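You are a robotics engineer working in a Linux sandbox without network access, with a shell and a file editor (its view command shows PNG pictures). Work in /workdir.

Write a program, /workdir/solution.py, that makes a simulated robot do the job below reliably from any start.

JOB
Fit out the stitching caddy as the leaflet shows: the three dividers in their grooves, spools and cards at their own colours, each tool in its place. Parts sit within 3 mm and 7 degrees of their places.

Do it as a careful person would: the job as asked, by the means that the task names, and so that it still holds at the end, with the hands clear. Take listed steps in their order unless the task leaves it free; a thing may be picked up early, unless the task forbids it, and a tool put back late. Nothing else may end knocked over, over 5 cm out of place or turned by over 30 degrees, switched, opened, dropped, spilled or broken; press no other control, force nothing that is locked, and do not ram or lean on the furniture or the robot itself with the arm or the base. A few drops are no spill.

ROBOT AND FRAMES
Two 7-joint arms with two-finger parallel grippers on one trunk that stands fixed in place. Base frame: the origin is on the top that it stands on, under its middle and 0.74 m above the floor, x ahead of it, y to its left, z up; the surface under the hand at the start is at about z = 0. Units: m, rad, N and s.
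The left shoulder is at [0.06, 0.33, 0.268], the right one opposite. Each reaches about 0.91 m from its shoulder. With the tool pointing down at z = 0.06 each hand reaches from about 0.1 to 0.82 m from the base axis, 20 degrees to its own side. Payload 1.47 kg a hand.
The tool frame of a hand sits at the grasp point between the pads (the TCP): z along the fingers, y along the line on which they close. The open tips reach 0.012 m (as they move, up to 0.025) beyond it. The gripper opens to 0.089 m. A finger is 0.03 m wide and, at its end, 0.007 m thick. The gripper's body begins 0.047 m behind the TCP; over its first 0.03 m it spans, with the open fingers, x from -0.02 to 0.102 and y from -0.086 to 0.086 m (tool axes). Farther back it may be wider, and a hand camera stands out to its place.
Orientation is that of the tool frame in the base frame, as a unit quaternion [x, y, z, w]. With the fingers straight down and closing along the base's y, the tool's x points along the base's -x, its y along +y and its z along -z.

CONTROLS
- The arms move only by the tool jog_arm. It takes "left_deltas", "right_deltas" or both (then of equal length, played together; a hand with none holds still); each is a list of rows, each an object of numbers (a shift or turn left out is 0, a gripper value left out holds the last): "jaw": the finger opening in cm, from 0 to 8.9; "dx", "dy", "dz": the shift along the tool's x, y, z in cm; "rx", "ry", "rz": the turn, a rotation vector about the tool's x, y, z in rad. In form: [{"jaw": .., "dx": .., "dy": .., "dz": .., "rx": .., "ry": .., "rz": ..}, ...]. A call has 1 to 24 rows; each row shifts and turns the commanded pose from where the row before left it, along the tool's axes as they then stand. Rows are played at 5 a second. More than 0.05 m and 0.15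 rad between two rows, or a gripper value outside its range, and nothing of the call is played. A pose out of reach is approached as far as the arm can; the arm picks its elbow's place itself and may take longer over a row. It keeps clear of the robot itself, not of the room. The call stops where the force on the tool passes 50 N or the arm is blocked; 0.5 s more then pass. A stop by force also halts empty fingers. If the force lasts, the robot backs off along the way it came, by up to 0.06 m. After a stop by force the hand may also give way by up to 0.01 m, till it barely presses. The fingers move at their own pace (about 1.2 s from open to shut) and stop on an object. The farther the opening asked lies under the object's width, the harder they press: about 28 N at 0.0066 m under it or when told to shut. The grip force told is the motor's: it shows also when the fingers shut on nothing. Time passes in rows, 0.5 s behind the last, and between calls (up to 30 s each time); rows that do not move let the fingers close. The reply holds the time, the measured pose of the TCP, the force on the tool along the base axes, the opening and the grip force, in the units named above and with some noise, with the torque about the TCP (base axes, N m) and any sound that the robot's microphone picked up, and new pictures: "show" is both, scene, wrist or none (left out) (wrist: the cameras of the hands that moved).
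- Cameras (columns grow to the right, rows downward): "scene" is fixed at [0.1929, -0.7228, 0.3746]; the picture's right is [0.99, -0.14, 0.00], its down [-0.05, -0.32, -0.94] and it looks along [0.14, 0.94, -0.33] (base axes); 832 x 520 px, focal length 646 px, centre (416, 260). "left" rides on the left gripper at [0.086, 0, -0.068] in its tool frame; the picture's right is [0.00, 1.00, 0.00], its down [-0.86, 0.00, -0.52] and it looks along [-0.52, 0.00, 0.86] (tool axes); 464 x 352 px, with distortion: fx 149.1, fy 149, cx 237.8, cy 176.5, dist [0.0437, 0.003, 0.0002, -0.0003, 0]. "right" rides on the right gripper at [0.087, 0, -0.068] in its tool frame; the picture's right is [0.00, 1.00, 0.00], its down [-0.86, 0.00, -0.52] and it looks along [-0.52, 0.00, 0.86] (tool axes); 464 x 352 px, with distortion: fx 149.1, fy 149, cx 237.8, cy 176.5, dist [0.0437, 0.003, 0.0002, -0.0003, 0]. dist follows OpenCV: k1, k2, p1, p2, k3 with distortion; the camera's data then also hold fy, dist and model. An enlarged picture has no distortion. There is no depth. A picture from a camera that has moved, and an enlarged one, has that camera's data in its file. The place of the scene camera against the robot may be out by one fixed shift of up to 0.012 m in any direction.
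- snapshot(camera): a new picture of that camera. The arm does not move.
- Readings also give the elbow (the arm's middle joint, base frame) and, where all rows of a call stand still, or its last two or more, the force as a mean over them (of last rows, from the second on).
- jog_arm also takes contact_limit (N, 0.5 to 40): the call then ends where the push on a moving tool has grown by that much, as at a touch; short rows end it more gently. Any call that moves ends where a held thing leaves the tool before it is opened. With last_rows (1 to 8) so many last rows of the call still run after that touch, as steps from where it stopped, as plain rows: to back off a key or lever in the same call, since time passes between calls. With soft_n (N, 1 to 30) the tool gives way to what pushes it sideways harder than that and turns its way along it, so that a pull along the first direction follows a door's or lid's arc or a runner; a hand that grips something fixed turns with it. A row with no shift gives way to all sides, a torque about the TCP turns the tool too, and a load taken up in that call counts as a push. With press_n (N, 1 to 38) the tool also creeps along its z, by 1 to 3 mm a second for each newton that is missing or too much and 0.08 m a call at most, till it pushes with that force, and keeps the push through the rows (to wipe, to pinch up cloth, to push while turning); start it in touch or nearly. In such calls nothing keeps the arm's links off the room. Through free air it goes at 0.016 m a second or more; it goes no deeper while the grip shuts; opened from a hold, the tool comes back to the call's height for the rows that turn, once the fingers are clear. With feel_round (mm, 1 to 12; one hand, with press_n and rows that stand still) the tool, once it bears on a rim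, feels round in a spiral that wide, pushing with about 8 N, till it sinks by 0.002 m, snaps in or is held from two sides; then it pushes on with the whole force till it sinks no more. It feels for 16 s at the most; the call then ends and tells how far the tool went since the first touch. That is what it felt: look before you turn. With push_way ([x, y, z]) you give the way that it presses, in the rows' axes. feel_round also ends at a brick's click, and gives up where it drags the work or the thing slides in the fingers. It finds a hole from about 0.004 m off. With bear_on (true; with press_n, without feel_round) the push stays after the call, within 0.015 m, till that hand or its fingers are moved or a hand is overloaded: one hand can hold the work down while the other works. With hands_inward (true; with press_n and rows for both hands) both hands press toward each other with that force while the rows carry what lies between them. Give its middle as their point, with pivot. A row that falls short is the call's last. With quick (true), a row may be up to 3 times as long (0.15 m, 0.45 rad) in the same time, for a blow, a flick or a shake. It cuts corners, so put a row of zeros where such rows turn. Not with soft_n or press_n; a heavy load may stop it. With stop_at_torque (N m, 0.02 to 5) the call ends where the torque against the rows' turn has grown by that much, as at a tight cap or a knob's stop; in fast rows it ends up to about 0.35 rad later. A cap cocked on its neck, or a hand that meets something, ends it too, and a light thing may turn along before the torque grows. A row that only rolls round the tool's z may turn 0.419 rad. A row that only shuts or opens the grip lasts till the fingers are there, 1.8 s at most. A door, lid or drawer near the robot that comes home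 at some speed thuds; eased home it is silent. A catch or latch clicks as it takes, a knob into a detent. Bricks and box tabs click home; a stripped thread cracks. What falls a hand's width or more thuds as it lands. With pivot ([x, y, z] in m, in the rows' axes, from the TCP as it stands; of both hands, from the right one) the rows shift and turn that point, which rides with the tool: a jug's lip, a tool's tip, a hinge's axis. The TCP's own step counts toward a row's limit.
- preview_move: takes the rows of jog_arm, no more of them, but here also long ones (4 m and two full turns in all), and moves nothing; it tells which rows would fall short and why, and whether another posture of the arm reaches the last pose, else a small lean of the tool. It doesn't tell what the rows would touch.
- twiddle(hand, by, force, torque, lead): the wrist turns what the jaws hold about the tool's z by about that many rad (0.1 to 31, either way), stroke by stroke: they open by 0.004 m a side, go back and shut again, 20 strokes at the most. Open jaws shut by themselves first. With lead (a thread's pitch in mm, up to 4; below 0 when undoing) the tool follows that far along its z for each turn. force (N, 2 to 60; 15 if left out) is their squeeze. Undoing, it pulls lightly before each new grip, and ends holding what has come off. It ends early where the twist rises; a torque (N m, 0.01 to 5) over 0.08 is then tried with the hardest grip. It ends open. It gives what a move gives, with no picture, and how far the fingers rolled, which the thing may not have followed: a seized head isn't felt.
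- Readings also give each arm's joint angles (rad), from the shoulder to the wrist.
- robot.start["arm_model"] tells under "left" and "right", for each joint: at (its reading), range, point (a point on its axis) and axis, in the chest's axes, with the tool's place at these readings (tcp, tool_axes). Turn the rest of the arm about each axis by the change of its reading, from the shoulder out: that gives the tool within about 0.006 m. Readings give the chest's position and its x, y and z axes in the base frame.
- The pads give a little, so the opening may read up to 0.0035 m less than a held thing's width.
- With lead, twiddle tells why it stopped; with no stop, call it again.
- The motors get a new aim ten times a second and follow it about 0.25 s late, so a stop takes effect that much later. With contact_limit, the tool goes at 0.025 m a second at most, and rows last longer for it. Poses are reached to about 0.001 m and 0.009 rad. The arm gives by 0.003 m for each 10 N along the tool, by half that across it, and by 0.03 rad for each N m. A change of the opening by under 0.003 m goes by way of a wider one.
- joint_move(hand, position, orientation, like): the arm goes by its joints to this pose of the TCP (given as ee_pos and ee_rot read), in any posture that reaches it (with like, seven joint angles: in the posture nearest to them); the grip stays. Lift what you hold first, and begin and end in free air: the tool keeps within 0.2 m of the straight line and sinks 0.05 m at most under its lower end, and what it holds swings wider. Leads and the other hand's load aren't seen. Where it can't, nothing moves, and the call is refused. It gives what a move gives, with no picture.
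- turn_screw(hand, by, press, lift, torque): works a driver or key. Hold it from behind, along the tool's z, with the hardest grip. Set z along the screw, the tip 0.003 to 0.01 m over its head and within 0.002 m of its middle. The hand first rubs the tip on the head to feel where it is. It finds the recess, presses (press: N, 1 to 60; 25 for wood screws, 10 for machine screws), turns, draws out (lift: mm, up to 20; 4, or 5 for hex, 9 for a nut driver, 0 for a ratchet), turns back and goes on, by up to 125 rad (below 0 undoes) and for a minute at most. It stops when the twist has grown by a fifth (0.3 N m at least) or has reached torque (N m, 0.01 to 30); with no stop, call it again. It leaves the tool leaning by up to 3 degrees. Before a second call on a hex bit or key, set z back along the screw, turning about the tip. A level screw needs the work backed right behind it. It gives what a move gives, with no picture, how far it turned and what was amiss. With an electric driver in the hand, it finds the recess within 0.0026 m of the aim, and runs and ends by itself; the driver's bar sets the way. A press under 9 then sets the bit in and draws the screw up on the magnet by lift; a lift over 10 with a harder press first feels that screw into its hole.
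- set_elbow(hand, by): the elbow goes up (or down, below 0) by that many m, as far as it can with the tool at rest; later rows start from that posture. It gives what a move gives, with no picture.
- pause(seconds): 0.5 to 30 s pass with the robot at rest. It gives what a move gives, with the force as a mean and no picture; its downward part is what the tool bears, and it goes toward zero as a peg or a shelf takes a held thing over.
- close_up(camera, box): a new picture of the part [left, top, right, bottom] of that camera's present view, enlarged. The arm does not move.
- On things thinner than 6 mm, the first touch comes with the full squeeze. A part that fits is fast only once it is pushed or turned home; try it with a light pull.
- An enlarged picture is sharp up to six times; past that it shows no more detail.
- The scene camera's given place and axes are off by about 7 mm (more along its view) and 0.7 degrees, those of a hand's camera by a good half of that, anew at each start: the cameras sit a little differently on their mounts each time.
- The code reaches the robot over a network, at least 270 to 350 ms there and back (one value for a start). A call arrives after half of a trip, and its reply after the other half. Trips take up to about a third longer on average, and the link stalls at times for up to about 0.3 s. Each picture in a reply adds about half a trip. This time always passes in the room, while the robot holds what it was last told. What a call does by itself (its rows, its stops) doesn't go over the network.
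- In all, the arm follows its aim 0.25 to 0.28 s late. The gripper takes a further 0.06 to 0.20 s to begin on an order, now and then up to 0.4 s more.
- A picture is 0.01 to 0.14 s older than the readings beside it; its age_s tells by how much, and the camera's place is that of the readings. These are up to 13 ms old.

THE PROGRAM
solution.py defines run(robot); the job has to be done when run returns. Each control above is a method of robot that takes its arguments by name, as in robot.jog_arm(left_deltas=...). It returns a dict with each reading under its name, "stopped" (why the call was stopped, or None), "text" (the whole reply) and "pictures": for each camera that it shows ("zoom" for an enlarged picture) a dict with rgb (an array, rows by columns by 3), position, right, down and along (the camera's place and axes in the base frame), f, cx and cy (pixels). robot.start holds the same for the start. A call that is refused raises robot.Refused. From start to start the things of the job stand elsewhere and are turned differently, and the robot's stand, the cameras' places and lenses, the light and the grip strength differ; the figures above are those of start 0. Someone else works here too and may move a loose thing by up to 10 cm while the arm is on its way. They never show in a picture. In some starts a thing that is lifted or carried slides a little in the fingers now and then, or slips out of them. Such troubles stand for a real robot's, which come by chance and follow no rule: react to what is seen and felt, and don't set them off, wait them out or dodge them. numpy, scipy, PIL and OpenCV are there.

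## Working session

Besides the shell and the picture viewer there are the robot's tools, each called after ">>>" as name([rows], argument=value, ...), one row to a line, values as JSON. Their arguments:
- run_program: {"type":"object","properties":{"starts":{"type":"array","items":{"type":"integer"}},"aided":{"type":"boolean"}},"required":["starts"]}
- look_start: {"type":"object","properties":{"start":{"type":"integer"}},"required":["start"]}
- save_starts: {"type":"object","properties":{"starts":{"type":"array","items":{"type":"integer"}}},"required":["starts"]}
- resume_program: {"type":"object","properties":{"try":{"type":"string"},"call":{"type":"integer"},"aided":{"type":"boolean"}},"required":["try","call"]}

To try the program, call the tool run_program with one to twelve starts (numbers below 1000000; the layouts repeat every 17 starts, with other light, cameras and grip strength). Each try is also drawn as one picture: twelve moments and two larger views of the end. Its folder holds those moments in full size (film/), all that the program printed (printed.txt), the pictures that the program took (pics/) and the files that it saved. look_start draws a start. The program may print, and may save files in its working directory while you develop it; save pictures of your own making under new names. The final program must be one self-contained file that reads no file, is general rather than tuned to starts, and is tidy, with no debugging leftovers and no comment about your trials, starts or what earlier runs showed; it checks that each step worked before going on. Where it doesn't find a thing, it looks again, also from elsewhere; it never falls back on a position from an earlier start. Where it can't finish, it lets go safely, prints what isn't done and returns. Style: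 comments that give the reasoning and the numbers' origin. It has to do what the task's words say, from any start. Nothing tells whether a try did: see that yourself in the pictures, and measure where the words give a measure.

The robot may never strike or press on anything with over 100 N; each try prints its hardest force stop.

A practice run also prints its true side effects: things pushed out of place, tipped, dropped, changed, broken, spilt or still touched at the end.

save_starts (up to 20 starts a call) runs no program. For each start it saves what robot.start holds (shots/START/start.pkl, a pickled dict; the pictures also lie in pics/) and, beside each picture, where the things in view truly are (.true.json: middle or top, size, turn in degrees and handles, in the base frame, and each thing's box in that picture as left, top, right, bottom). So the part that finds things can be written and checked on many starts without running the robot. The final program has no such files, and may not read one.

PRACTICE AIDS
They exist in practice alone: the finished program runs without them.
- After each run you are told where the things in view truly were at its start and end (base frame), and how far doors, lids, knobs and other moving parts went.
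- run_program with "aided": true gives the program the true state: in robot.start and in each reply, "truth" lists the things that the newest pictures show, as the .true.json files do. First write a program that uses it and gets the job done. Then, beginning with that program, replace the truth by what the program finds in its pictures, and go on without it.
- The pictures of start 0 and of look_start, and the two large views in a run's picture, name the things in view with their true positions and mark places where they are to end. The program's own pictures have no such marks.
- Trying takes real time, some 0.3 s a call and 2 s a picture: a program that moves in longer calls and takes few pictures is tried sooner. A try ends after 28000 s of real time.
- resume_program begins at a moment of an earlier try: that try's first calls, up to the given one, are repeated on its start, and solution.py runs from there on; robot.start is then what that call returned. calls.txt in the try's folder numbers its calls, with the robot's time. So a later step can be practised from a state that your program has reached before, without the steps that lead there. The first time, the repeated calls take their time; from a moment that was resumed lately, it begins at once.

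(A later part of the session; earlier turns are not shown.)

```bash
cd /workdir && cat src/60_hand.py
```

```text
# ---------------------------------------------------------------------------
# An arm with its gripper and camera.
# ---------------------------------------------------------------------------

class Setback(Exception):
    """A step did not come out as it should."""


DOWN = np.diag([1.0, -1.0, -1.0])


def pointing_down(position, heading, lean=0.0):
    """A tool pose. heading is the side that the camera is on; a lean above 0 raises the camera."""
    return pose(position, turn(UP * heading) @ DOWN @ turn([0, lean, 0]))


def heading_of(tool):
    _, _, z, w = Rotation.from_matrix(tool[:3, :3] @ DOWN).as_quat()
    return 2 * math.atan2(z, w)


def backed(tool, distance):
    return tool @ pose((0, 0, -distance))


def at_height(tool, height):
    return shifted(tool, UP * max(height - tool[2, 3], 0))


def between(a, b, share):
    return pose(a[:3, 3] + share * (b[:3, 3] - a[:3, 3]), a[:3, :3] @ turn(share * rotation_of(inverse(a) @ b)))


def gap(a, b):
    """The distance and the angle between two poses."""
    return np.linalg.norm(a[:3, 3] - b[:3, 3]), np.linalg.norm(rotation_of(inverse(a) @ b))


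class Hand:
    def __init__(self, robot, side):
        self.robot, self.side = robot, side
        self.sign = 1 if side == "left" else -1
        self.shoulder = np.array([0.06, 0.33 * self.sign])
        self.lens = robot.start["pictures"][side]
        self.camera = Body(where=np.eye(4))    # how the camera sits off its told place
        self.reading = robot.start
        self.trim = np.eye(4)                  # from the tool's reading to its pose by the camera's place
        self.aim = self.tool_reading           # the commanded pose, from which the next row counts
        self.parked = False
        self.part = self.grip = None           # what it holds, and by which grip
        self.in_hand = None                    # that part's pose in the tool frame

    # -- readings

    def read(self, name):
        return self.reading[f"{self.side}_{name}"]

    @property
    def tool_reading(self):
        return pose(self.read("ee_pos"), Rotation.from_quat(self.read("ee_rot")).as_matrix())

    @property
    def tool(self):
        return self.tool_reading @ self.trim

    def note(self, reply, aim):
        """The arm rests within half a millimetre of its commanded pose. After a stop, or where
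        it fell short, the pose that it has reached is the commanded one."""
        self.reading, self.parked = reply, False
        shift, angle = gap(aim, self.tool_reading)
        self.aim = self.tool_reading if reply["stopped"] or shift > 0.002 or angle > 0.02 else aim
        if self.part:
            self.part.pose = self.tool @ self.in_hand
            if "left the tool" in (reply["stopped"] or "") or self.read("opening") < 0.4 * self.grip.width:
                self.part.lost, self.part = True, None
                raise Setback("it slipped out of the fingers")

    # -- ways

    def polar(self, tool):
        """Bearing and distance from the shoulder, and the heading against that bearing. The last
        wrist joint follows that heading and cannot pass half a turn."""
        offset = tool[:2, 3] - self.shoulder
        bearing = math.atan2(offset[1], offset[0])
        return np.array([bearing, np.linalg.norm(offset), wrap(heading_of(tool) - bearing)])

    def route(self, start, end):
        """Poses from start to end round the shoulder, so that the arm need not fold or unwind."""
        a, b = self.polar(start), self.polar(end)
        unturned = [upright(0, 0, -heading_of(tool)) @ tool for tool in (start, end)]
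        count = min(5, 1 + int(max(abs(b[0] - a[0]) / 0.35, abs(b[2] - a[2]) / 1.2)))
        poses = []
        for share in np.arange(1, count + 1) / count:
            bearing, distance, heading = a + share * (b - a)
            step = upright(0, 0, bearing + heading) @ between(*unturned, share)
            step[:2, 3] = self.shoulder + distance * np.array([math.cos(bearing), math.sin(bearing)])
            poses.append(step)
        return poses

    def strain(self, tool):
        """How awkward a tool pose is for this arm. The wrist, 0.25 m behind the TCP, can be
        from 0.17 to 0.71 m from the shoulder's axis."""
        _, distance, heading = self.polar(backed(tool, 0.25))
        if not 0.165 < distance < 0.715 or abs(heading) > 2.8:
            return math.inf
        return (max(0.26 - distance, 0) / 0.1) ** 2 + (max(distance - 0.55, 0) / 0.12) ** 2 + (heading / 2.4) ** 4

    def steps(self, poses, step, turn_step):
        """The way through these tool poses in short steps, as the readings will tell them."""
        steps = [self.aim]
        for target in poses:
            start, target = steps[-1], target @ inverse(self.trim)
            count = math.ceil(max(*np.divide(gap(start, target), (step, turn_step)), 1e-3))
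            steps += [between(start, target, (k + 1) / count) for k in range(count)]
        return steps[1:]

    def rows(self, steps, **extra):
        changes = [inverse(a) @ b for a, b in zip([self.aim] + steps, steps)]
        numbers = [map(float, [*(change[:3, 3] * 100), *rotation_of(change)]) for change in changes]
        return {f"{self.side}_deltas": [dict(zip(("dx", "dy", "dz", "rx", "ry", "rz"), row), **extra)
                                        for row in numbers]}

    def reaches(self, poses):
        try:
            reply = self.robot.preview_move(**self.rows(self.steps(poses, 2.0, 3.0)))
        except self.robot.Refused:
            return False
        return "fall short" not in reply["text"]

    # -- moves

    def jog(self, steps, **options):
        self.note(self.robot.jog_arm(**self.rows(steps), **options), steps[-1])
        return not self.reading["stopped"]

    def move(self, *poses, touch=None, step=0.003):
        """Go through these poses; False if the move was stopped. With touch (N), slowly and by feel."""
        if touch:
            steps, options = self.steps(poses, step, 0.03), {"contact_limit": touch}
        else:
            steps, options = self.steps(poses, *((0.02, 0.09) if self.part else (0.04, 0.14))), {}
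        return all(self.jog(steps[k:k + 24], **options) for k in range(0, len(steps), 24))

    def press_through(self, poses, force):
        """Go through these poses while the tool creeps down with this force."""
        down = -self.tool[2, :3]
        self.jog([tool @ inverse(self.trim) for tool in poses], press_n=force, push_way=down.tolist())
        self.aim = self.tool_reading

    def swing(self, tool):
        """Go by the joints, high over the table, into the plain posture with the elbow up."""
        bearing, _, heading = self.polar(tool)
        target = tool @ inverse(self.trim)
        try:
            self.note(self.robot.joint_move(
                hand=self.side, position=target[:3, 3].tolist(),
                orientation=Rotation.from_matrix(target[:3, :3]).as_quat().tolist(),
                like=[float(-self.sign * bearing), -0.3, 0.0, 2.2, 0.0, 1.1, float(self.sign * heading)]), target)
        except self.robot.Refused:
            return False
        return not self.reading["stopped"]

    def rise(self, height):
        if self.tool[2, 3] < height - 0.002:
            self.move(shifted(self.tool, UP * (height - self.tool[2, 3])))

    def station(self, bearing, distance, height):
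        spot = self.shoulder + distance * np.array([math.cos(bearing), math.sin(bearing)])
        return pointing_down((*spot, height), bearing)

    def park(self):
        if not self.parked:
            self.rise(0.22)
            self.parked = self.swing(self.station(self.sign * 0.95, 0.33, 0.33))

    def set_jaw(self, opening):
        jaw = float(np.clip(opening, 0, WIDE_OPEN) * 100)
        self.note(self.robot.jog_arm(**self.rows([self.aim], jaw=jaw)), self.aim)

    def close_on(self, part, grip):
        """Take hold of a part that stands between the open fingers; False if it is not there."""
        self.set_jaw(grip.width - 0.012)    # so far under its width the fingers press with their full force
        if not max(0.5 * grip.width, grip.width - 0.005) < self.read("opening") < grip.width + 0.002:
            self.set_jaw(grip.width + grip.gap)
            return False
        # The pads centre and square the part; along them it stays as it stood.
        offset = inverse(self.tool) @ part.pose @ grip.tool
        self.in_hand = nudge([offset[0, 3], 0, offset[2, 3], 0, rotation_of(offset)[1], 0]) @ inverse(grip.tool)
        self.part, self.grip = part, grip
        return True

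    def release(self, gap):
        self.part = None
        self.set_jaw(self.grip.width + gap)

    # -- pictures

    def zoom(self, box):
        picture = self.robot.close_up(camera=self.side, box=[int(round(b)) for b in box])["pictures"]["zoom"]
        view = View(picture, self.camera)
        tool = view.told @ inverse(CAMERA_SEAT)
        view.fingers = Body(gripper_shape(round(self.read("opening") / MM), False), tool)
        self.trim = inverse(self.tool_reading) @ tool
        if self.part:
            self.part.pose = tool @ self.in_hand
        return view

    def look(self, points):
        """An enlarged picture that takes in these points, as far as the camera sees them."""
        lens = self.lens
        size = np.array(lens["rgb"].shape[1::-1])
        local = carry(inverse(self.tool @ CAMERA_SEAT @ self.camera.pose), points)
        flat = local[:, :2] / np.maximum(local[:, 2:], 0.02)
        square = (flat ** 2).sum(1, keepdims=True)
        pixels = flat * (1 + lens["dist"][0] * square + lens["dist"][1] * square ** 2) * lens["f"]
        pixels = np.clip(pixels + (lens["cx"], lens["cy"]), 0, size)
        # Past six times an enlargement shows no more.
        half = size / 2 * np.clip((np.ptp(pixels, axis=0) / size).max(), 1 / 6, 0.8)
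        middle = np.clip((pixels.min(0) + pixels.max(0)) / 2, half, size - half)
        return self.zoom([*(middle - half), *(middle + half)])

    def look_all_round(self):
        """Four pictures that cover the view down to the palm."""
        return [self.zoom([x, y, x + 200, y + 152]) for x in (38, 238) for y in (0, 140)]


def box_round(centre, half):
    return centre + np.array(list(itertools.product(SIDES, repeat=3))) * half
```

```bash
cd /workdir && cat src/70_scene.py src/75_grips.py
```

```text
# ---------------------------------------------------------------------------
# What is where, and where there is room for a hand.
# ---------------------------------------------------------------------------

# Where the hands look down from, as (hand, x, y, heading): from the front first, and if
# something is still missing, from the other side and farther out.
SURVEYS = [
    [("right", 0.39, -0.25, 0), ("left", 0.39, 0.25, 0), ("left", 0.39, 0.5, 0), ("right", 0.39, 0.0, 0)],
    [("left", 0.3, 0.68, 2.6), ("right", 0.3, -0.1, 2.6), ("right", 0.3, -0.68, -2.6), ("left", 0.3, 0.1, -2.6)],
    [("left", 0.3, 0.62, 0.3), ("right", 0.3, 0.05, 0.6), ("right", 0.3, -0.5, -0.3), ("left", 0.3, 0.1, -0.6)],
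]
SURVEY_HEIGHT = 0.31
UPRIGHT = [np.eye(4)]


class Scene:
    def __init__(self, robot):
        self.hands = {side: Hand(robot, side) for side in ("left", "right")}
        self.caddy = Thing("caddy", caddy_shape(), "purple", 2 * math.pi)
        self.divider_rack = Thing("divider rack", rack_shape(321, 68, 8.8, "birch"), "birch", math.pi)
        self.card_rack = Thing("card rack", rack_shape(124, 72, 10, "pine"), "pine", math.pi)
        # The post between the arms: its foot and bracket, and the pole above them.
        self.post = Thing("post", Shape().box((-65, 58), (-46, 46), (0, 125), "black")
                          .box((-40, 0), (-20, 20), (125, 450), "black"), None, 0)
        self.post.pose, self.post.lost = np.eye(4), False
        self.parts = parts_in_order()
        self.views = []
        self.surveys = itertools.cycle(SURVEYS)

    def known(self, *but):
        things = [self.caddy, self.divider_rack, self.card_rack, self.post, *self.parts]
        return [thing for thing in things if not thing.lost and thing not in but]

    def other(self, hand):
        return self.hands["right" if hand.side == "left" else "left"]

    def seat(self, part):
        return self.caddy.pose @ part.seat

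    def update_seated(self):
        for part in self.parts:
            if part.seated:
                part.pose = self.seat(part)

    def off_seat(self, part):
        """The distance of a part's middle from its place, and the angle."""
        seat = self.seat(part)
        angle = min(gap(seat, part.pose @ spin)[1] for spin in part.alike) if part.period else tilt_of(part.pose)
        return np.linalg.norm(part.middle - carry(seat, part.shape.middle)), angle

    # -- going to look

    def get_ready(self, hand, towards):
        """Bring a hand over that side of the table, with the other one out of the way."""
        self.other(hand).park()
        hand.rise(0.2)
        if not hand.part:
            hand.swing(hand.station(np.clip(hand.polar(towards)[0], -1.3, 1.3), 0.36, 0.26))

    def circle(self, hand, centre):
        """Take a hand to places round a point, from which its camera looks at it aslant."""
        self.get_ready(hand, pose(centre))
        bearing = hand.polar(pose(centre))[0]
        for side, height in ((-1.3, 0.18), (0, 0.2), (1.3, 0.18), (0.6, 0.28), (-0.6, 0.28)):
            tool = pointing_down((*centre[:2], height), bearing + side) @ pose((0.01, 0, 0))
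            offset = tool[:2, 3] - hand.shoulder
            tool[:2, 3] = hand.shoulder + unit(offset) * np.clip(np.linalg.norm(offset), 0.23, 0.58)
            way = hand.route(hand.tool, tool)
            if hand.reaches(way) and hand.move(*way):
                yield

    def views_of(self, centre, half=None):
        """Pictures of a point from three sides: of a box of that half size, or of all in view."""
        holding = [hand for hand in self.hands.values() if hand.part]
        hand = min(holding or self.hands.values(), key=lambda hand: abs(hand.polar(pose(centre))[1] - 0.38))
        views = []
        for _ in itertools.islice(self.circle(hand, centre), 3):
            if not hand.part and hand.read("opening") < WIDE_OPEN - 0.003:
                hand.set_jaw(WIDE_OPEN)
            views += hand.look_all_round() if half is None else [hand.look(box_round(centre, half))]
        return views

    def survey(self):
        views = []
        for hand in self.hands.values():
            hand.rise(0.25)
            if not hand.part:
                hand.set_jaw(WIDE_OPEN)
        for side, x, y, heading in next(self.surveys):
            hand, tool = self.hands[side], pointing_down((x, y, SURVEY_HEIGHT), heading)
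            if gap(self.other(hand).tool, tool)[0] < 0.3:
                self.other(hand).park()
            if hand.swing(tool):
                views += hand.look_all_round()
        self.views += views
        return views

    # -- the first look

    def within_reach(self, spots):
        near_caddy = self.caddy.pose is None or np.linalg.norm(spots - self.caddy.pose[:2, 3], axis=1) < 0.55
        return (spots[:, 0] > -0.04) & (spots[:, 0] < 0.66) & near_caddy

    def locate(self, thing, least):
        """Take the likeliest pose of a standing thing in the surveys, if it has at least this merit."""
        found = search(self.views, thing, UPRIGHT, self.within_reach, self.known(thing, self.post))
        if found and found[0].merit > least:
            thing.pose, thing.lost = found[0].pose, False
        return not thing.lost

    def take_stock(self):
        """Find the caddy, set the cameras right on it, and find all else."""
        for _ in SURVEYS:
            self.survey()
            for hand in self.hands.values():
                own = [view for view in self.views if view.camera is hand.camera]
                hand.camera.table = table_tone(own or self.views)
            if self.locate(self.caddy, 0.06):
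                break
        else:
            raise Setback("the caddy is nowhere to be seen")
        for hand in sorted(self.hands.values(), key=lambda hand: hand.polar(self.caddy.pose)[1]):
            self.calibrate(hand)
        self.locate(self.card_rack, 0.3)
        if self.locate(self.divider_rack, 0.3):
            self.locate_dividers()
        for part in self.parts:
            if part.key != "oak":
                self.locate(part, 0.12)
        self.mark_open_sight(self.views)

    def locate_dividers(self):
        """Oak on birch shows no colour difference to speak of, so the dividers are looked for in
        the rack's slots: two short ones along one side, the long one along the other."""
        rack = self.divider_rack
        dividers = [part for part in self.parts if part.key == "oak"]
        views = [view for view in self.views if view.project(rack.cloud)[1].any()]
        trials = []
        for way_round in (0, math.pi):
            for part, slot in zip(dividers, ((-0.083, -0.023), (0.083, -0.023), (0, 0.023))):
                part.pose = rack.pose @ upright(0, 0, way_round) @ upright(*slot)
            share = fit(views, dividers, {part: doubts_of(part, part.pose, MM) for part in dividers}, (1.5, 1), [rack])
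            trials.append((share, [part.pose for part in dividers]))
        for part, where in zip(dividers, max(trials, key=lambda trial: trial[0])[1]):
            part.pose, part.lost = where, False

    def calibrate(self, hand):
        """Find how a camera sits on its mount: the caddy has to stand in one and the same place
        from whichever side the hand looks at it."""
        caddy = self.caddy
        views, seen = [], []
        for _ in self.circle(hand, caddy.middle):
            view = hand.look(carry(caddy.pose, caddy.shape.corners))
            trial = Body(caddy.shape, caddy.pose)
            if lock_on([view], trial, (0.007, 0.007, 0.007, 0.012, 0.012, 0.03), tries=12) > 0.72:
                views.append(view)
                seen.append(inverse(view.pose) @ trial.pose)
            if len(views) == 3:
                break

        def misfit(x):
            corners = carry(caddy.pose @ upright(*x[6:]), caddy.shape.corners[:8])
            gaps = [carry(view.told @ nudge(x[:6]) @ where, caddy.shape.corners[:8]) - corners
                    for view, where in zip(views, seen)]
            return np.concatenate([np.ravel(gaps), 0.03 * x])

        x = least_squares(misfit, np.zeros(9)).x
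        hand.camera.pose, caddy.pose = nudge(x[:6]), caddy.pose @ upright(*x[6:])
        # Views from one spot cannot tell a turn of the camera from one of the caddy; the survey's can.
        views += [view for view in self.views if view.camera is hand.camera and view.project(caddy.middle)[1]]
        doubts = {caddy: doubts_of(caddy, caddy.pose, 0.003), hand.camera: [0.005] * 3 + [0.01] * 3}
        return fit(views, [caddy], doubts, (3, 2, 1.5, 1, 1, 0.7))

    # -- looking for what has fallen or was moved

    def find_again(self, thing):
        """Look round where a thing was last seen, then into the caddy, and then all over the table."""
        thing.lost = True
        centres = [known.middle for known in dict.fromkeys((thing, self.caddy)) if known.pose is not None]
        for centre in centres:
            if self.pin_down(thing, self.views_of(centre)):
                return
        for _ in SURVEYS:
            views = self.survey()
            found = self.pin_down(thing, views)
            self.mark_open_sight(views)
            if found:
                return
        raise Setback(f"the {thing.name} is nowhere to be seen")

    def rests(self, thing, heights):
        """The ways in which a thing may lie at these heights; above the table also aslant."""
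        if thing is self.caddy:
            return UPRIGHT
        steps = range(3 if thing.reversible or thing.period else 5)
        return [thing.resting(k * math.pi / 4, height) for height in heights for k in steps if height or k % 2 == 0]

    def findings(self, thing, views, heights, allowed):
        """What a search finds, but for poses inside other things: a holder has its part's colour."""
        def clashes(where):
            points = carry(where, thing.shape.surface[0][:200])
            return any(np.mean(other.shape.distance(carry(inverse(other.pose), points)) < -MM) > 0.15
                       for other in self.known(thing, self.card_rack, self.divider_rack))

        found = search(views, thing, self.rests(thing, heights), allowed, self.known(thing, self.post))
        return [finding for finding in found if thing is self.caddy or not clashes(finding.pose)]

    def pin_down(self, thing, views):
        """Go to the likeliest spots in these pictures, till a close look shows the thing."""
        size, tried = thing.shape.size, [np.full(3, np.inf)]
        for rough in self.findings(thing, views, (0, 0.015), self.within_reach):
            centre = carry(rough.pose, thing.shape.middle)
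            if rough.merit < 0.04 or len(tried) > 3:
                break
            if np.linalg.norm(tried - centre, axis=1).min() > 0.03:
                tried.append(centre)
                close = self.views_of(centre, (size / 2 + 0.015, size / 2 + 0.015, 0.02))
                found = self.findings(thing, close, (0, 0.008, 0.02, 0.034),
                                      lambda spots: np.linalg.norm(spots - centre[:2], axis=1) < size / 2)
                if found and found[0].share > 0.7 and found[0].merit > 0.1:
                    thing.pose, thing.lost = found[0].pose, False
                    self.update_seated()
                    return True
        return False

    # -- room

    def mark_open_sight(self, views):
        """Note the pixels through which the sight runs on to the bare table or to a known thing."""
        for view in views:
            mask = (view.likeness("table") > 90).astype(np.uint8)
            for thing in self.known(self.post):
                pixels = view.project(carry(thing.pose, thing.shape.corners))[0]
                cv2.fillConvexPoly(mask, cv2.convexHull(pixels.round().astype(np.int32)), 1)
            view.open_sight = cv2.morphologyEx(mask, cv2.MORPH_CLOSE, np.ones((7, 7), np.uint8)) & view.clear

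    def unseen(self, points):
        """Which points no survey picture shows to be in free air: the leaflets and the things
        of other jobs may be there."""
        result = np.ones(points.shape[:-1], bool)
        for view in self.views:
            pixels, inside = view.project(points)
            column, row = np.moveaxis(np.where(inside[..., None], pixels, 0).astype(int), -1, 0)
            result &= ~(inside & (view.open_sight[row, column] > 0))
        return result

    def crowding(self, tools, opening, part):
        """For each tool pose at a part: 0 with room to spare, more where it is tight, and
        infinity where the hand would touch something else."""
        gripper = gripper_shape(round(opening / MM))
        cloud = np.vstack([thing.cloud for thing in self.known(part)])
        costs = []
        for tool in tools:
            corners = carry(tool, gripper.corners)
            low, high = corners.min(0), corners.max(0)
            near = cloud[((cloud > low - 0.008) & (cloud < high + 0.008)).all(1)]
            room = gripper.distance(carry(inverse(tool), near)).min() if len(near) else math.inf
            costs.append(4 * max(1 - room / 0.008, 0) ** 2 if room > 1.5 * MM and low[2] > MM else math.inf)
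        probes = gripper.corners[gripper.corners[:, 2] > -0.12]
        return costs + 0.25 * self.unseen(np.array([carry(tool, probes) for tool in tools])).sum(1)

    def heights(self, points, part):
        """How high the other things stand under each point, and 2 cm round it."""
        def cells(points):
            return tuple(np.clip((points[:, :2] + 1) / 0.005, 0, 399).astype(int).T)

        cloud = np.vstack([thing.cloud for thing in self.known(self.post, part)])
        relief = np.zeros((400, 400))
        np.maximum.at(relief, cells(cloud), cloud[:, 2])
        return cv2.dilate(relief, np.ones((9, 9), np.uint8))[cells(points)]

    def free_places(self, part, tilts):
        """Poses for a part over the bare table, at a few roomy spots within the reach of both hands.
        They lie 5 mm high: it does no harm if a leaning finger lands a little before the part."""
        rests = [part.resting(tilt, 0.005) for tilt in tilts]
        grid = np.array([(x, self.caddy.pose[1, 3] + y, 0.002)
                         for x in np.arange(0.05, 0.6, 0.01) for y in np.arange(-0.5, 0.5, 0.01)])
        taken = cKDTree(np.vstack([grid[self.unseen(grid)]] + [thing.cloud for thing in self.known(part)])[:, :2])
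        room = taken.query(grid[:, :2])[0]
        awkward = sum(np.minimum(np.abs(np.linalg.norm(grid[:, :2] - hand.shoulder, axis=1) - 0.45) / 0.25, 1) ** 2
                      for hand in self.hands.values())
        merit = np.minimum(room, 0.08) / 0.02 - awkward
        places = []
        for _ in range(5):
            spot = grid[merit.argmax()]
            merit[np.linalg.norm(grid - spot, axis=1) < 0.08] = -np.inf
            for rest, yaw in itertools.product(rests, np.arange(12) * math.pi / 6):
                centred = shifted(rest, -carry(rest, part.shape.middle) * (1, 1, 0))
                where = upright(*spot[:2], yaw) @ centred
                if taken.query(carry(where, part.shape.cloud[::8])[:, :2])[0].min() > 0.015:
                    places.append(where)
        return places


# ---------------------------------------------------------------------------
# Ways to hold a part.
# ---------------------------------------------------------------------------

BITE = 0.008          # the pads reach this far past the point at which they hold
JAW_TO_TAKE = 0.011   # opening beyond a part's width on the way in
JAW_TO_LEAVE = 0.007  # when letting go in the caddy, and to take a part where room is short

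# tool: the tool's pose in the part's frame. The pads close on width, from width + gap.
Grip = collections.namedtuple("Grip", "tool width gap cost")


def grips_at(tool, width, bites, cost):
    """The grips with the fingertips this far past a point, with the usual opening and a narrower one."""
    return [Grip(backed(tool, tip_depth(width) - bite), width, gap, cost + 200 * (BITE - bite) + narrow)
            for bite in bites for gap, narrow in ((JAW_TO_TAKE, 0), (JAW_TO_LEAVE, 1.5))]


def top_grips(part):
    """The grips with which a part can be set into the caddy: from above, leaning a little if need be."""
    grips = []
    for lean, along in itertools.product((0, -0.3, 0.3, -0.55, 0.55), (0, -0.022, 0.022)):
        if along == 0 or part.shape.size > 0.1:
            # A leaning finger's corner would reach down to a card's floss.
            hold = part.hold + (0.015 * abs(math.sin(lean)) if part.period else 0)
            grips += grips_at(pointing_down((along, 0, hold), 0, lean), part.width, [BITE], 70 * abs(along))
    return grips


def side_grips(part, leans=np.arange(-6, 6) * math.pi / 6):
    """Grips round the waist of a turned part. A turn of the hand about the line of the pads then
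    stands the part up. The shallow ones keep a finger's corner off the table."""
    return [grip for lean in leans
            for grip in grips_at(pointing_down(part.shape.middle, 0, lean), part.width, (BITE, 0.003, 0, -0.002), 0)]


def edge_grips(part):
    """Grips that come at the face of a flat part and close on two of its edges: a card's
    sides, or the top and the foot of a divider near its end."""
    half = part.shape.corners[:, 0].max()
    if part.reversible:
        width, places = 2 * half, [((0, 0, z), UP) for z in (0.023, 0.008)]
    else:
        width, places = 0.028, [((s * (half - inset), 0, 0.014), (1, 0, 0)) for s in SIDES for inset in (0.017, 0.03)]
    grips = []
    for (point, x), way, lean in itertools.product(places, SIDES, (0, -0.3, 0.3)):
        x, z = way * np.array(x), np.array([0, 1, 0])
        tool = pose(point, np.stack([x, np.cross(z, x), z], 1) @ turn([0, lean, 0]))
        grips += grips_at(tool, width, (0.004, 0.002, 0.0013, 0.0005, -0.002) if lean else (0.004, 0.002, 0.0013, 0.0005), 3 * abs(lean))
    return grips
```

```bash
cd /workdir && cat src/80_job.py
```

```text
# ---------------------------------------------------------------------------
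# The job: part by part, take it, carry it over, set it in, and check it.
# ---------------------------------------------------------------------------

TRAVEL = 0.135        # with the TCP this high the fingertips pass 25 mm over the fitted caddy
HOVER = 0.003         # a part is lined up with its foot this far over its holder
STEEPEST = 1.1        # the farthest that the tool may lean from straight down (rad)

# The part stands at start, which is its pose or one that looks alike; place is a tool pose.
Plan = collections.namedtuple("Plan", "cost hand grip start place")


class Job:
    def __init__(self, robot):
        self.scene = Scene(robot)
        self.chance = np.random.default_rng(0)

    # -- planning

    def ends(self, part, grip, wheres, gap):
        """For each hand: the poses of a part among these at which it can have that grip, as
        (cost, pose), the easiest first."""
        hands = self.scene.hands.values()
        wheres = [where for where in wheres if (where @ grip.tool)[2, 2] < -math.cos(STEEPEST)]
        tools = [where @ grip.tool for where in wheres]
        costs = self.scene.crowding(tools, grip.width + gap, part) if tools else []
        result = {hand: [] for hand in hands}
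        for hand, (where, tool, cost) in itertools.product(hands, zip(wheres, tools, costs)):
            if cost < math.inf and hand.strain(tool) < math.inf:
                result[hand].append((cost + hand.strain(tool) + 2 * (math.pi - tilt_of(tool)), where))
        return {hand: sorted(ends, key=lambda end: end[0]) for hand, ends in result.items()}

    def plans(self, part, grips, targets, hands=None):
        """The ways to take a part with one of these grips and bring it into one of these poses."""
        starts, result = [part.pose @ turned for turned in part.alike], []
        for grip in sorted(grips, key=lambda grip: grip.cost):
            if grip.cost > min((plan.cost for plan in result), default=math.inf) + 1:
                break
            picks = self.ends(part, grip, starts, grip.gap)
            places = self.ends(part, grip, targets, JAW_TO_LEAVE) if any(picks.values()) else picks
            for hand in hands or picks:
                for (pick_cost, start), (place_cost, end) in itertools.product(picks[hand][:6], places[hand][:4]):
                    turning = abs(hand.polar(start @ grip.tool)[2] - hand.polar(end @ grip.tool)[2])
                    cost = grip.cost + pick_cost + place_cost + 0.1 * turning
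                    result.append(Plan(cost, hand, grip, start, end @ grip.tool))
        return result

    def first_in_reach(self, part, plans):
        """The easiest plan whose way the arm can really go."""
        plans = sorted(plans, key=lambda plan: plan.cost)
        for hand in dict.fromkeys(plan.hand for plan in plans):
            self.scene.get_ready(hand, part.pose)
            refused = []
            for plan in plans:
                pick = plan.start @ plan.grip.tool
                if plan.hand is not hand or len(refused) > 15 or any(
                        np.less(gap(tool, bad), (0.01, 0.2)).all() for tool in (pick, plan.place) for bad in refused):
                    continue
                over_pick, over_place = at_height(pick, TRAVEL + 0.02), at_height(plan.place, TRAVEL + 0.02)
                way = hand.route(hand.tool, over_pick) + [pick]
                if not hand.reaches(way):
                    refused.append(pick)
                elif not hand.reaches(way + [over_pick] + hand.route(over_pick, over_place) + [plan.place]):
                    refused.append(plan.place)
                else:
                    return plan
        return None

    def seats(self, part):
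        return [self.scene.seat(part) @ turned for turned in part.alike]

    def meeting(self, part, giver):
        """The poses in which a flat part is handed over: in the air between the arms, its top
        leaning by 45 degrees to the hand that takes it."""
        where = pose((0.33, 0, 0.18), turn([giver.sign * math.pi / 4, 0, 0]))
        return [where @ upright(0, 0, yaw) for yaw in (0, math.pi)]

    def handy_places(self, part, tilt, grips, hands):
        """Free places for a part that is tipped by this angle, where one of these hands can take
        it again with one of these grips."""
        places = self.scene.free_places(part, [tilt])
        ends = [end for grip in grips for hand, ends in self.ends(part, grip, places, grip.gap).items()
                if hand in hands for end in ends]
        easy = {id(where): where for cost, where in ends if cost < min(end[0] for end in ends) + 1.5}
        return [where @ upright(0, 0, yaw) for where in easy.values() for yaw in (0, math.pi)]

    def options(self, part):
        """Plans, and what to do at their end, from the shortest way to the longest: straight to the
        part's place; from hand to hand; upright on to the table, to be taken anew; or at least out
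        into the open, lying as one of those ways needs it."""
        scene, tops, seats = self.scene, top_grips(part), self.seats(part)
        yield self.plans(part, tops, seats), self.set_in
        setters = [hand for hand, ends in self.ends(part, tops[0], seats, JAW_TO_LEAVE).items() if ends]
        if part.period:
            grips, givers = edge_grips(part), [scene.other(hand) for hand in setters]
            yield [plan for giver in givers
                   for plan in self.plans(part, grips, self.meeting(part, giver), [giver])], self.hand_over
            lying = -math.pi / 2, [grip for grip in grips if grip.cost < 1], givers
        else:
            grips = side_grips(part)
            lying = math.pi / 2, side_grips(part, [math.pi / 3])[::2], scene.hands.values()
        for rest in ((0, tops[:1], setters), lying):
            yield self.plans(part, tops + grips, self.handy_places(part, *rest)), self.set_down

    def choose(self, part):
        for plans, finish in self.options(part):
            if plan := self.first_in_reach(part, plans):
                return plan, finish
        raise Setback("no hand can take it where it is")

    def place_for(self, hand, targets):
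        """The easiest tool pose in reach that brings the held part into one of these poses."""
        for _, where in self.ends(hand.part, hand.grip, targets, JAW_TO_LEAVE)[hand][:12]:
            place = where @ hand.grip.tool
            if hand.reaches(hand.route(hand.tool, at_height(place, TRAVEL + 0.02)) + [place]):
                return place
        raise Setback("the hand cannot bring it there")

    # -- taking

    def pick(self, part, plan):
        hand, grip, scene = plan.hand, plan.grip, self.scene
        part.pose = plan.start
        hand.set_jaw(grip.width + grip.gap)
        # A hand's camera lies in the plane of a flat part that it takes, so it looks from aside first.
        asides = [at_height(part.pose @ grip.tool @ pose((0, s * 0.05, -0.08)), TRAVEL) for s in SIDES]
        costs = scene.crowding(asides, grip.width + grip.gap, part) + [hand.strain(tool) for tool in asides]
        hand.move(*hand.route(hand.tool, asides[costs.argmin()]))
        views = [hand.look(box_round(part.middle, np.ptp(part.cloud, axis=0) / 2 + 0.015))]
        self.confirm(part, views)
        near = backed(part.pose @ grip.tool, self.depth_in(part, grip) + 0.012)
        hand.move(at_height(near, hand.tool[2, 3]), near)
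        views.append(hand.look(box_round(part.middle, np.ptp(part.cloud, axis=0) / 2 + 0.01)))
        self.confirm(part, views)
        self.grasp(hand, part, grip)

    @staticmethod
    def depth_in(part, grip):
        """How far the fingers have to go back along the tool to be clear of the part."""
        points = carry(inverse(grip.tool), part.shape.cloud)
        return tip_depth(grip.width) - points[np.abs(points[:, 0]) < 0.02, 2].min()

    def confirm(self, part, views):
        if lock_on(views, part, doubts_of(part, part.pose, 0.003), self.scene.known(part)) < 0.65:
            part.lost = True
            raise Setback("it is not where it was")

    def grasp(self, hand, part, grip):
        target, start = part.pose @ grip.tool, hand.tool
        hand.move(backed(target, -carry(inverse(target), start[:3, 3])[2]), target, touch=3)
        # A touch within 2 mm of the end is the table, under a part that lies flat.
        if gap(hand.tool, target)[0] > 0.002 or not hand.close_on(part, grip):
            hand.move(start)
            part.lost = True
            raise Setback("the fingers did not get hold of it")

    # -- carrying

    def carefully(self, hand, *poses, touch=None):
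        if not hand.move(*poses, touch=touch):
            raise Setback("it met something on the way")

    def carry_over(self, hand, place):
        """Lift the part, and bring it over a place just high enough to clear all on the way."""
        part = hand.part
        way = [hand.tool] + hand.route(hand.tool, place)
        tools = [between(a, b, share) for a, b in zip(way, way[1:]) for share in np.linspace(0, 1, 20)]
        load = np.vstack([carry(hand.in_hand, part.shape.cloud[::5]), gripper_shape(round(hand.grip.width / MM)).corners])
        swept = np.vstack([carry(tool, load) for tool in tools])
        hang = np.repeat([tool[2, 3] for tool in tools], len(load)) - swept[:, 2]
        height = (self.scene.heights(swept, part) + hang).max() + 0.012
        # By feel till it is out of its slot, or off whatever it lay against.
        self.carefully(hand, shifted(hand.tool, UP * 0.014), touch=12)
        self.carefully(hand, at_height(hand.tool, height))
        self.carefully(hand, *hand.route(hand.tool, at_height(place, height)))

    def see_in_hand(self, hand, views):
        """Fit the held part to these pictures. It may have slid along the pads or swung between them."""
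        part, others = hand.part, self.scene.known(hand.part)
        axes = np.abs(hand.in_hand[:3, :3])
        firm, loose = (np.concatenate([np.multiply(shifts, MM) @ axes, turns @ axes * (1, 1, part.period > 0)])
                       for shifts, turns in (((0.7, 0.5, 0.7), (0.01, 0.012, 0.01)), ((5, 0.5, 5), (0.015, 0.12, 0.015))))
        trial = Body(part.shape, part.pose)
        share = lock_on(views, part, firm, others, tries=2)
        if share < GOOD_FIT and (better := lock_on(views, trial, loose, others, tries=30)) > share + 0.05:
            share, part.pose = better, trial.pose
        hand.in_hand = inverse(hand.tool) @ part.pose
        if share < 0.5:
            raise Setback("it is not in the fingers as it was")

    def hand_over(self, giver, place):
        """Pass a flat part that is held by its edges to the other hand, which takes it by its top."""
        part, taker = giver.part, self.scene.other(giver)
        grip = top_grips(part)[0]
        self.carry_over(giver, place)
        self.see_in_hand(giver, [giver.look(box_round(part.middle, np.ptp(part.cloud, axis=0) / 2 + 0.01))])
        where = min((part.pose @ upright(0, 0, yaw) for yaw in (0, math.pi)), key=lambda w: taker.strain(w @ grip.tool))
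        taker.set_jaw(grip.width + 2 * grip.gap)
        taker.swing(taker.station(0, 0.3, 0.3))
        self.carefully(taker, *taker.route(taker.tool, backed(where @ grip.tool, 0.1)), backed(where @ grip.tool, 0.03))
        part.pose = where
        self.grasp(taker, part, grip)
        giver.release(JAW_TO_TAKE)
        giver.move(backed(giver.tool, 0.1))
        giver.park()
        self.set_in(taker, self.place_for(taker, self.seats(part)))

    def set_down(self, hand, place):
        """Put the held part on the table and leave it to settle."""
        part = hand.part
        self.carry_over(hand, place)
        hand.move(shifted(place, -UP * 0.015), touch=3)
        self.let_go(hand, JAW_TO_TAKE)
        part.lost = True

    def let_go(self, hand, gap):
        depth = self.depth_in(hand.part, hand.grip)
        hand.release(gap)
        hand.move(backed(hand.tool, depth + 0.01), touch=4)
        hand.rise(TRAVEL)

    # -- setting in

    def sight(self, hand, doubt):
        """See the held part and the caddy in the same pictures, so that the camera's errors cancel.
        False if the caddy is not there."""
        part, caddy = hand.part, self.scene.caddy
        seat = self.scene.seat(part)
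        views = [hand.look(np.vstack([part.cloud, carry(seat, part.shape.cloud), box_round(seat[:3, 3], (0.04, 0.04, 0))]))]
        if part.shape.size > 0.1:
            views += [hand.look(box_round(carry(part.pose, [s * part.shape.size / 2, 0, 0.008]), 0.02)) for s in SIDES]
        if not self.see_caddy(views, doubt):
            return False
        self.see_in_hand(hand, views)
        return True

    def see_caddy(self, views, doubt):
        scene, caddy = self.scene, self.scene.caddy
        before = caddy.pose
        if lock_on(views, caddy, doubts_of(caddy, before, doubt), scene.known(caddy)) < 0.6:
            caddy.pose, caddy.lost = before, True
        scene.update_seated()
        return not caddy.lost

    def goal(self, hand, lift, lean=(0, 0)):
        """The tool pose that puts the held part this far over its seat, with the least turn."""
        part = hand.part
        seat = self.scene.seat(part)
        spin = yaw_of(inverse(seat) @ part.pose)
        if part.period:
            spin = round(spin / part.period) * part.period
        return seat @ upright(0, 0, spin, lift) @ nudge([0, 0, 0, *lean, 0]) @ inverse(hand.in_hand)

    def miss(self, hand):
        """How far the held part's foot is off its seat: along, across, and up."""
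        return (inverse(self.scene.seat(hand.part)) @ hand.part.pose)[:3, 3]

    def line_up(self, hand):
        """The arm comes to rest up to half a millimetre off its aim, which is all the play that
        there is. Each slight lean about the part's foot brings it to rest anew."""
        part = hand.part
        for k in range(6):
            if np.linalg.norm(self.miss(hand)[:2] / part.play) < 0.6 + 0.08 * k:
                break
            lean = self.chance.uniform(-0.012, 0.012, 2) * (not part.period or (1, 0.3)) * (k > 0)
            hand.move(self.goal(hand, part.entry + HOVER, lean), touch=4)
        hand.aim = hand.tool_reading

    def wiggle(self, hand, reach):
        """Shift the part to and fro under a light push, till it drops over the rim that it stands
        on. The three beats differ, so that both ends of a divider pass over their grooves."""
        part, beat = hand.part, np.arange(1, 25) * math.pi / 12
        swing = reach / (part.shape.size / 2) if part.shape.size > 0.1 else 0
        hand.press_through([part.pose @ upright(reach * math.sin(4 * t), reach * math.sin(3 * t), swing * math.sin(2 * t))
                            @ inverse(hand.in_hand) for t in beat], 3)

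    def push_home(self, hand):
        """Lower the part by feel. True once it stands on the floor of its place."""
        for reach in (0.0013, 0.0013, 0.0022, None):
            above_rim = self.miss(hand)[2] - hand.part.entry + 0.003
            if above_rim < 0 or hand.move(shifted(hand.tool, -UP * above_rim), touch=3, step=0.001):
                hand.move(shifted(hand.tool, -UP * (self.miss(hand)[2] + 0.003)), touch=4, step=0.002)
            if self.miss(hand)[2] < 0.002:
                return True
            if reach:
                self.wiggle(hand, reach)
        # The part may sit deeper in the fingers than it seemed: the picture decides.
        part, scene = hand.part, self.scene
        views = [hand.look(box_round(part.middle, part.shape.size / 2 + 0.02))]
        seated = Body(part.shape, self.goal(hand, 0) @ hand.in_hand)
        return self.see_caddy(views, 0.002) and lock_on(
            views, seated, doubts_of(part, np.eye(4), MM), scene.known(part), tries=2) > GOOD_FIT

    def set_in(self, hand, place):
        part, scene = hand.part, self.scene
        self.carry_over(hand, place)
        for _ in range(4):
            if self.sight(hand, 0.003):
                hover = self.goal(hand, part.entry + HOVER)
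                hand.move(at_height(hover, hand.tool[2, 3]), hover, touch=4)
            if scene.caddy.lost or not self.sight(hand, 0.001):
                scene.find_again(scene.caddy)
                self.carry_over(hand, self.place_for(hand, self.seats(part)))
                continue
            self.line_up(hand)
            if self.push_home(hand):
                self.let_go(hand, JAW_TO_LEAVE)
                return self.check(hand, part)
            hand.move(shifted(hand.tool, UP * (part.entry + 0.012 - self.miss(hand)[2])), touch=12)
        raise Setback("it does not go in")

    # -- checking

    def in_place(self, part):
        """The job allows 3 mm and 7 degrees."""
        distance, angle = self.scene.off_seat(part)
        return distance < 0.003 and angle < math.radians(7)

    def sits(self, part, views):
        """Whether these pictures show a part in its place."""
        part.pose = self.scene.seat(part)
        doubt = np.array([MM, MM, MM, 0.04, 0.04, 0.01 * (part.period > 0)])
        part.seated = lock_on(views, part, doubt, self.scene.known(part), tries=6) > 0.65 and self.in_place(part)
        part.lost = not part.seated
        return part.seated

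    def check(self, hand, part):
        """Look at the part just set in, from a little aside, so that a flat one shows its face."""
        hand.move(min((hand.tool @ pose((0, s * 0.04, 0)) for s in SIDES), key=hand.strain))
        views = [hand.look(np.vstack([part.cloud, box_round(part.pose[:3, 3], (0.04, 0.04, 0))]))]
        part.lost = True
        if not (self.see_caddy(views, 0.002) and self.sits(part, views)):
            raise Setback("it does not sit in its place")

    # -- the whole

    def advance(self, part):
        scene = self.scene
        for thing in (scene.caddy, part):
            if thing.lost:
                scene.find_again(thing)
        if self.in_place(part):
            part.seated = True
            return
        plan, finish = self.choose(part)
        self.pick(part, plan)
        finish(plan.hand, plan.place)

    def regroup(self):
        """After a setback: both hands empty and clear of the table."""
        for hand in self.scene.hands.values():
            try:
                if hand.part:
                    hand.rise(0.18)
                    self.scene.other(hand).park()
                    places = self.scene.free_places(hand.part, (0, -math.pi / 2, math.pi / 2))
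                    self.set_down(hand, self.place_for(hand, places))
            except Setback:
                if hand.part:
                    hand.part.lost = True
                    hand.move(shifted(hand.tool, -UP * hand.part.cloud[:, 2].min()), touch=3)
                    self.let_go(hand, JAW_TO_TAKE)
            hand.rise(TRAVEL)

    def fit_in(self, part):
        for _ in range(8):
            try:
                self.advance(part)
            except Setback as setback:
                print(f"{part.name}: {setback}")
                self.regroup()
            if part.seated:
                return

    def run(self):
        self.scene.take_stock()
        for part in self.scene.parts:
            self.fit_in(part)
        for hand in self.scene.hands.values():
            hand.park()
        left = [part.name for part in self.scene.parts if not part.seated]
        print("not done: " + ", ".join(left) if left else "all parts are in their places")


def run(robot):
    try:
        Job(robot).run()
    except Setback as setback:
        print("not done:", setback)
```

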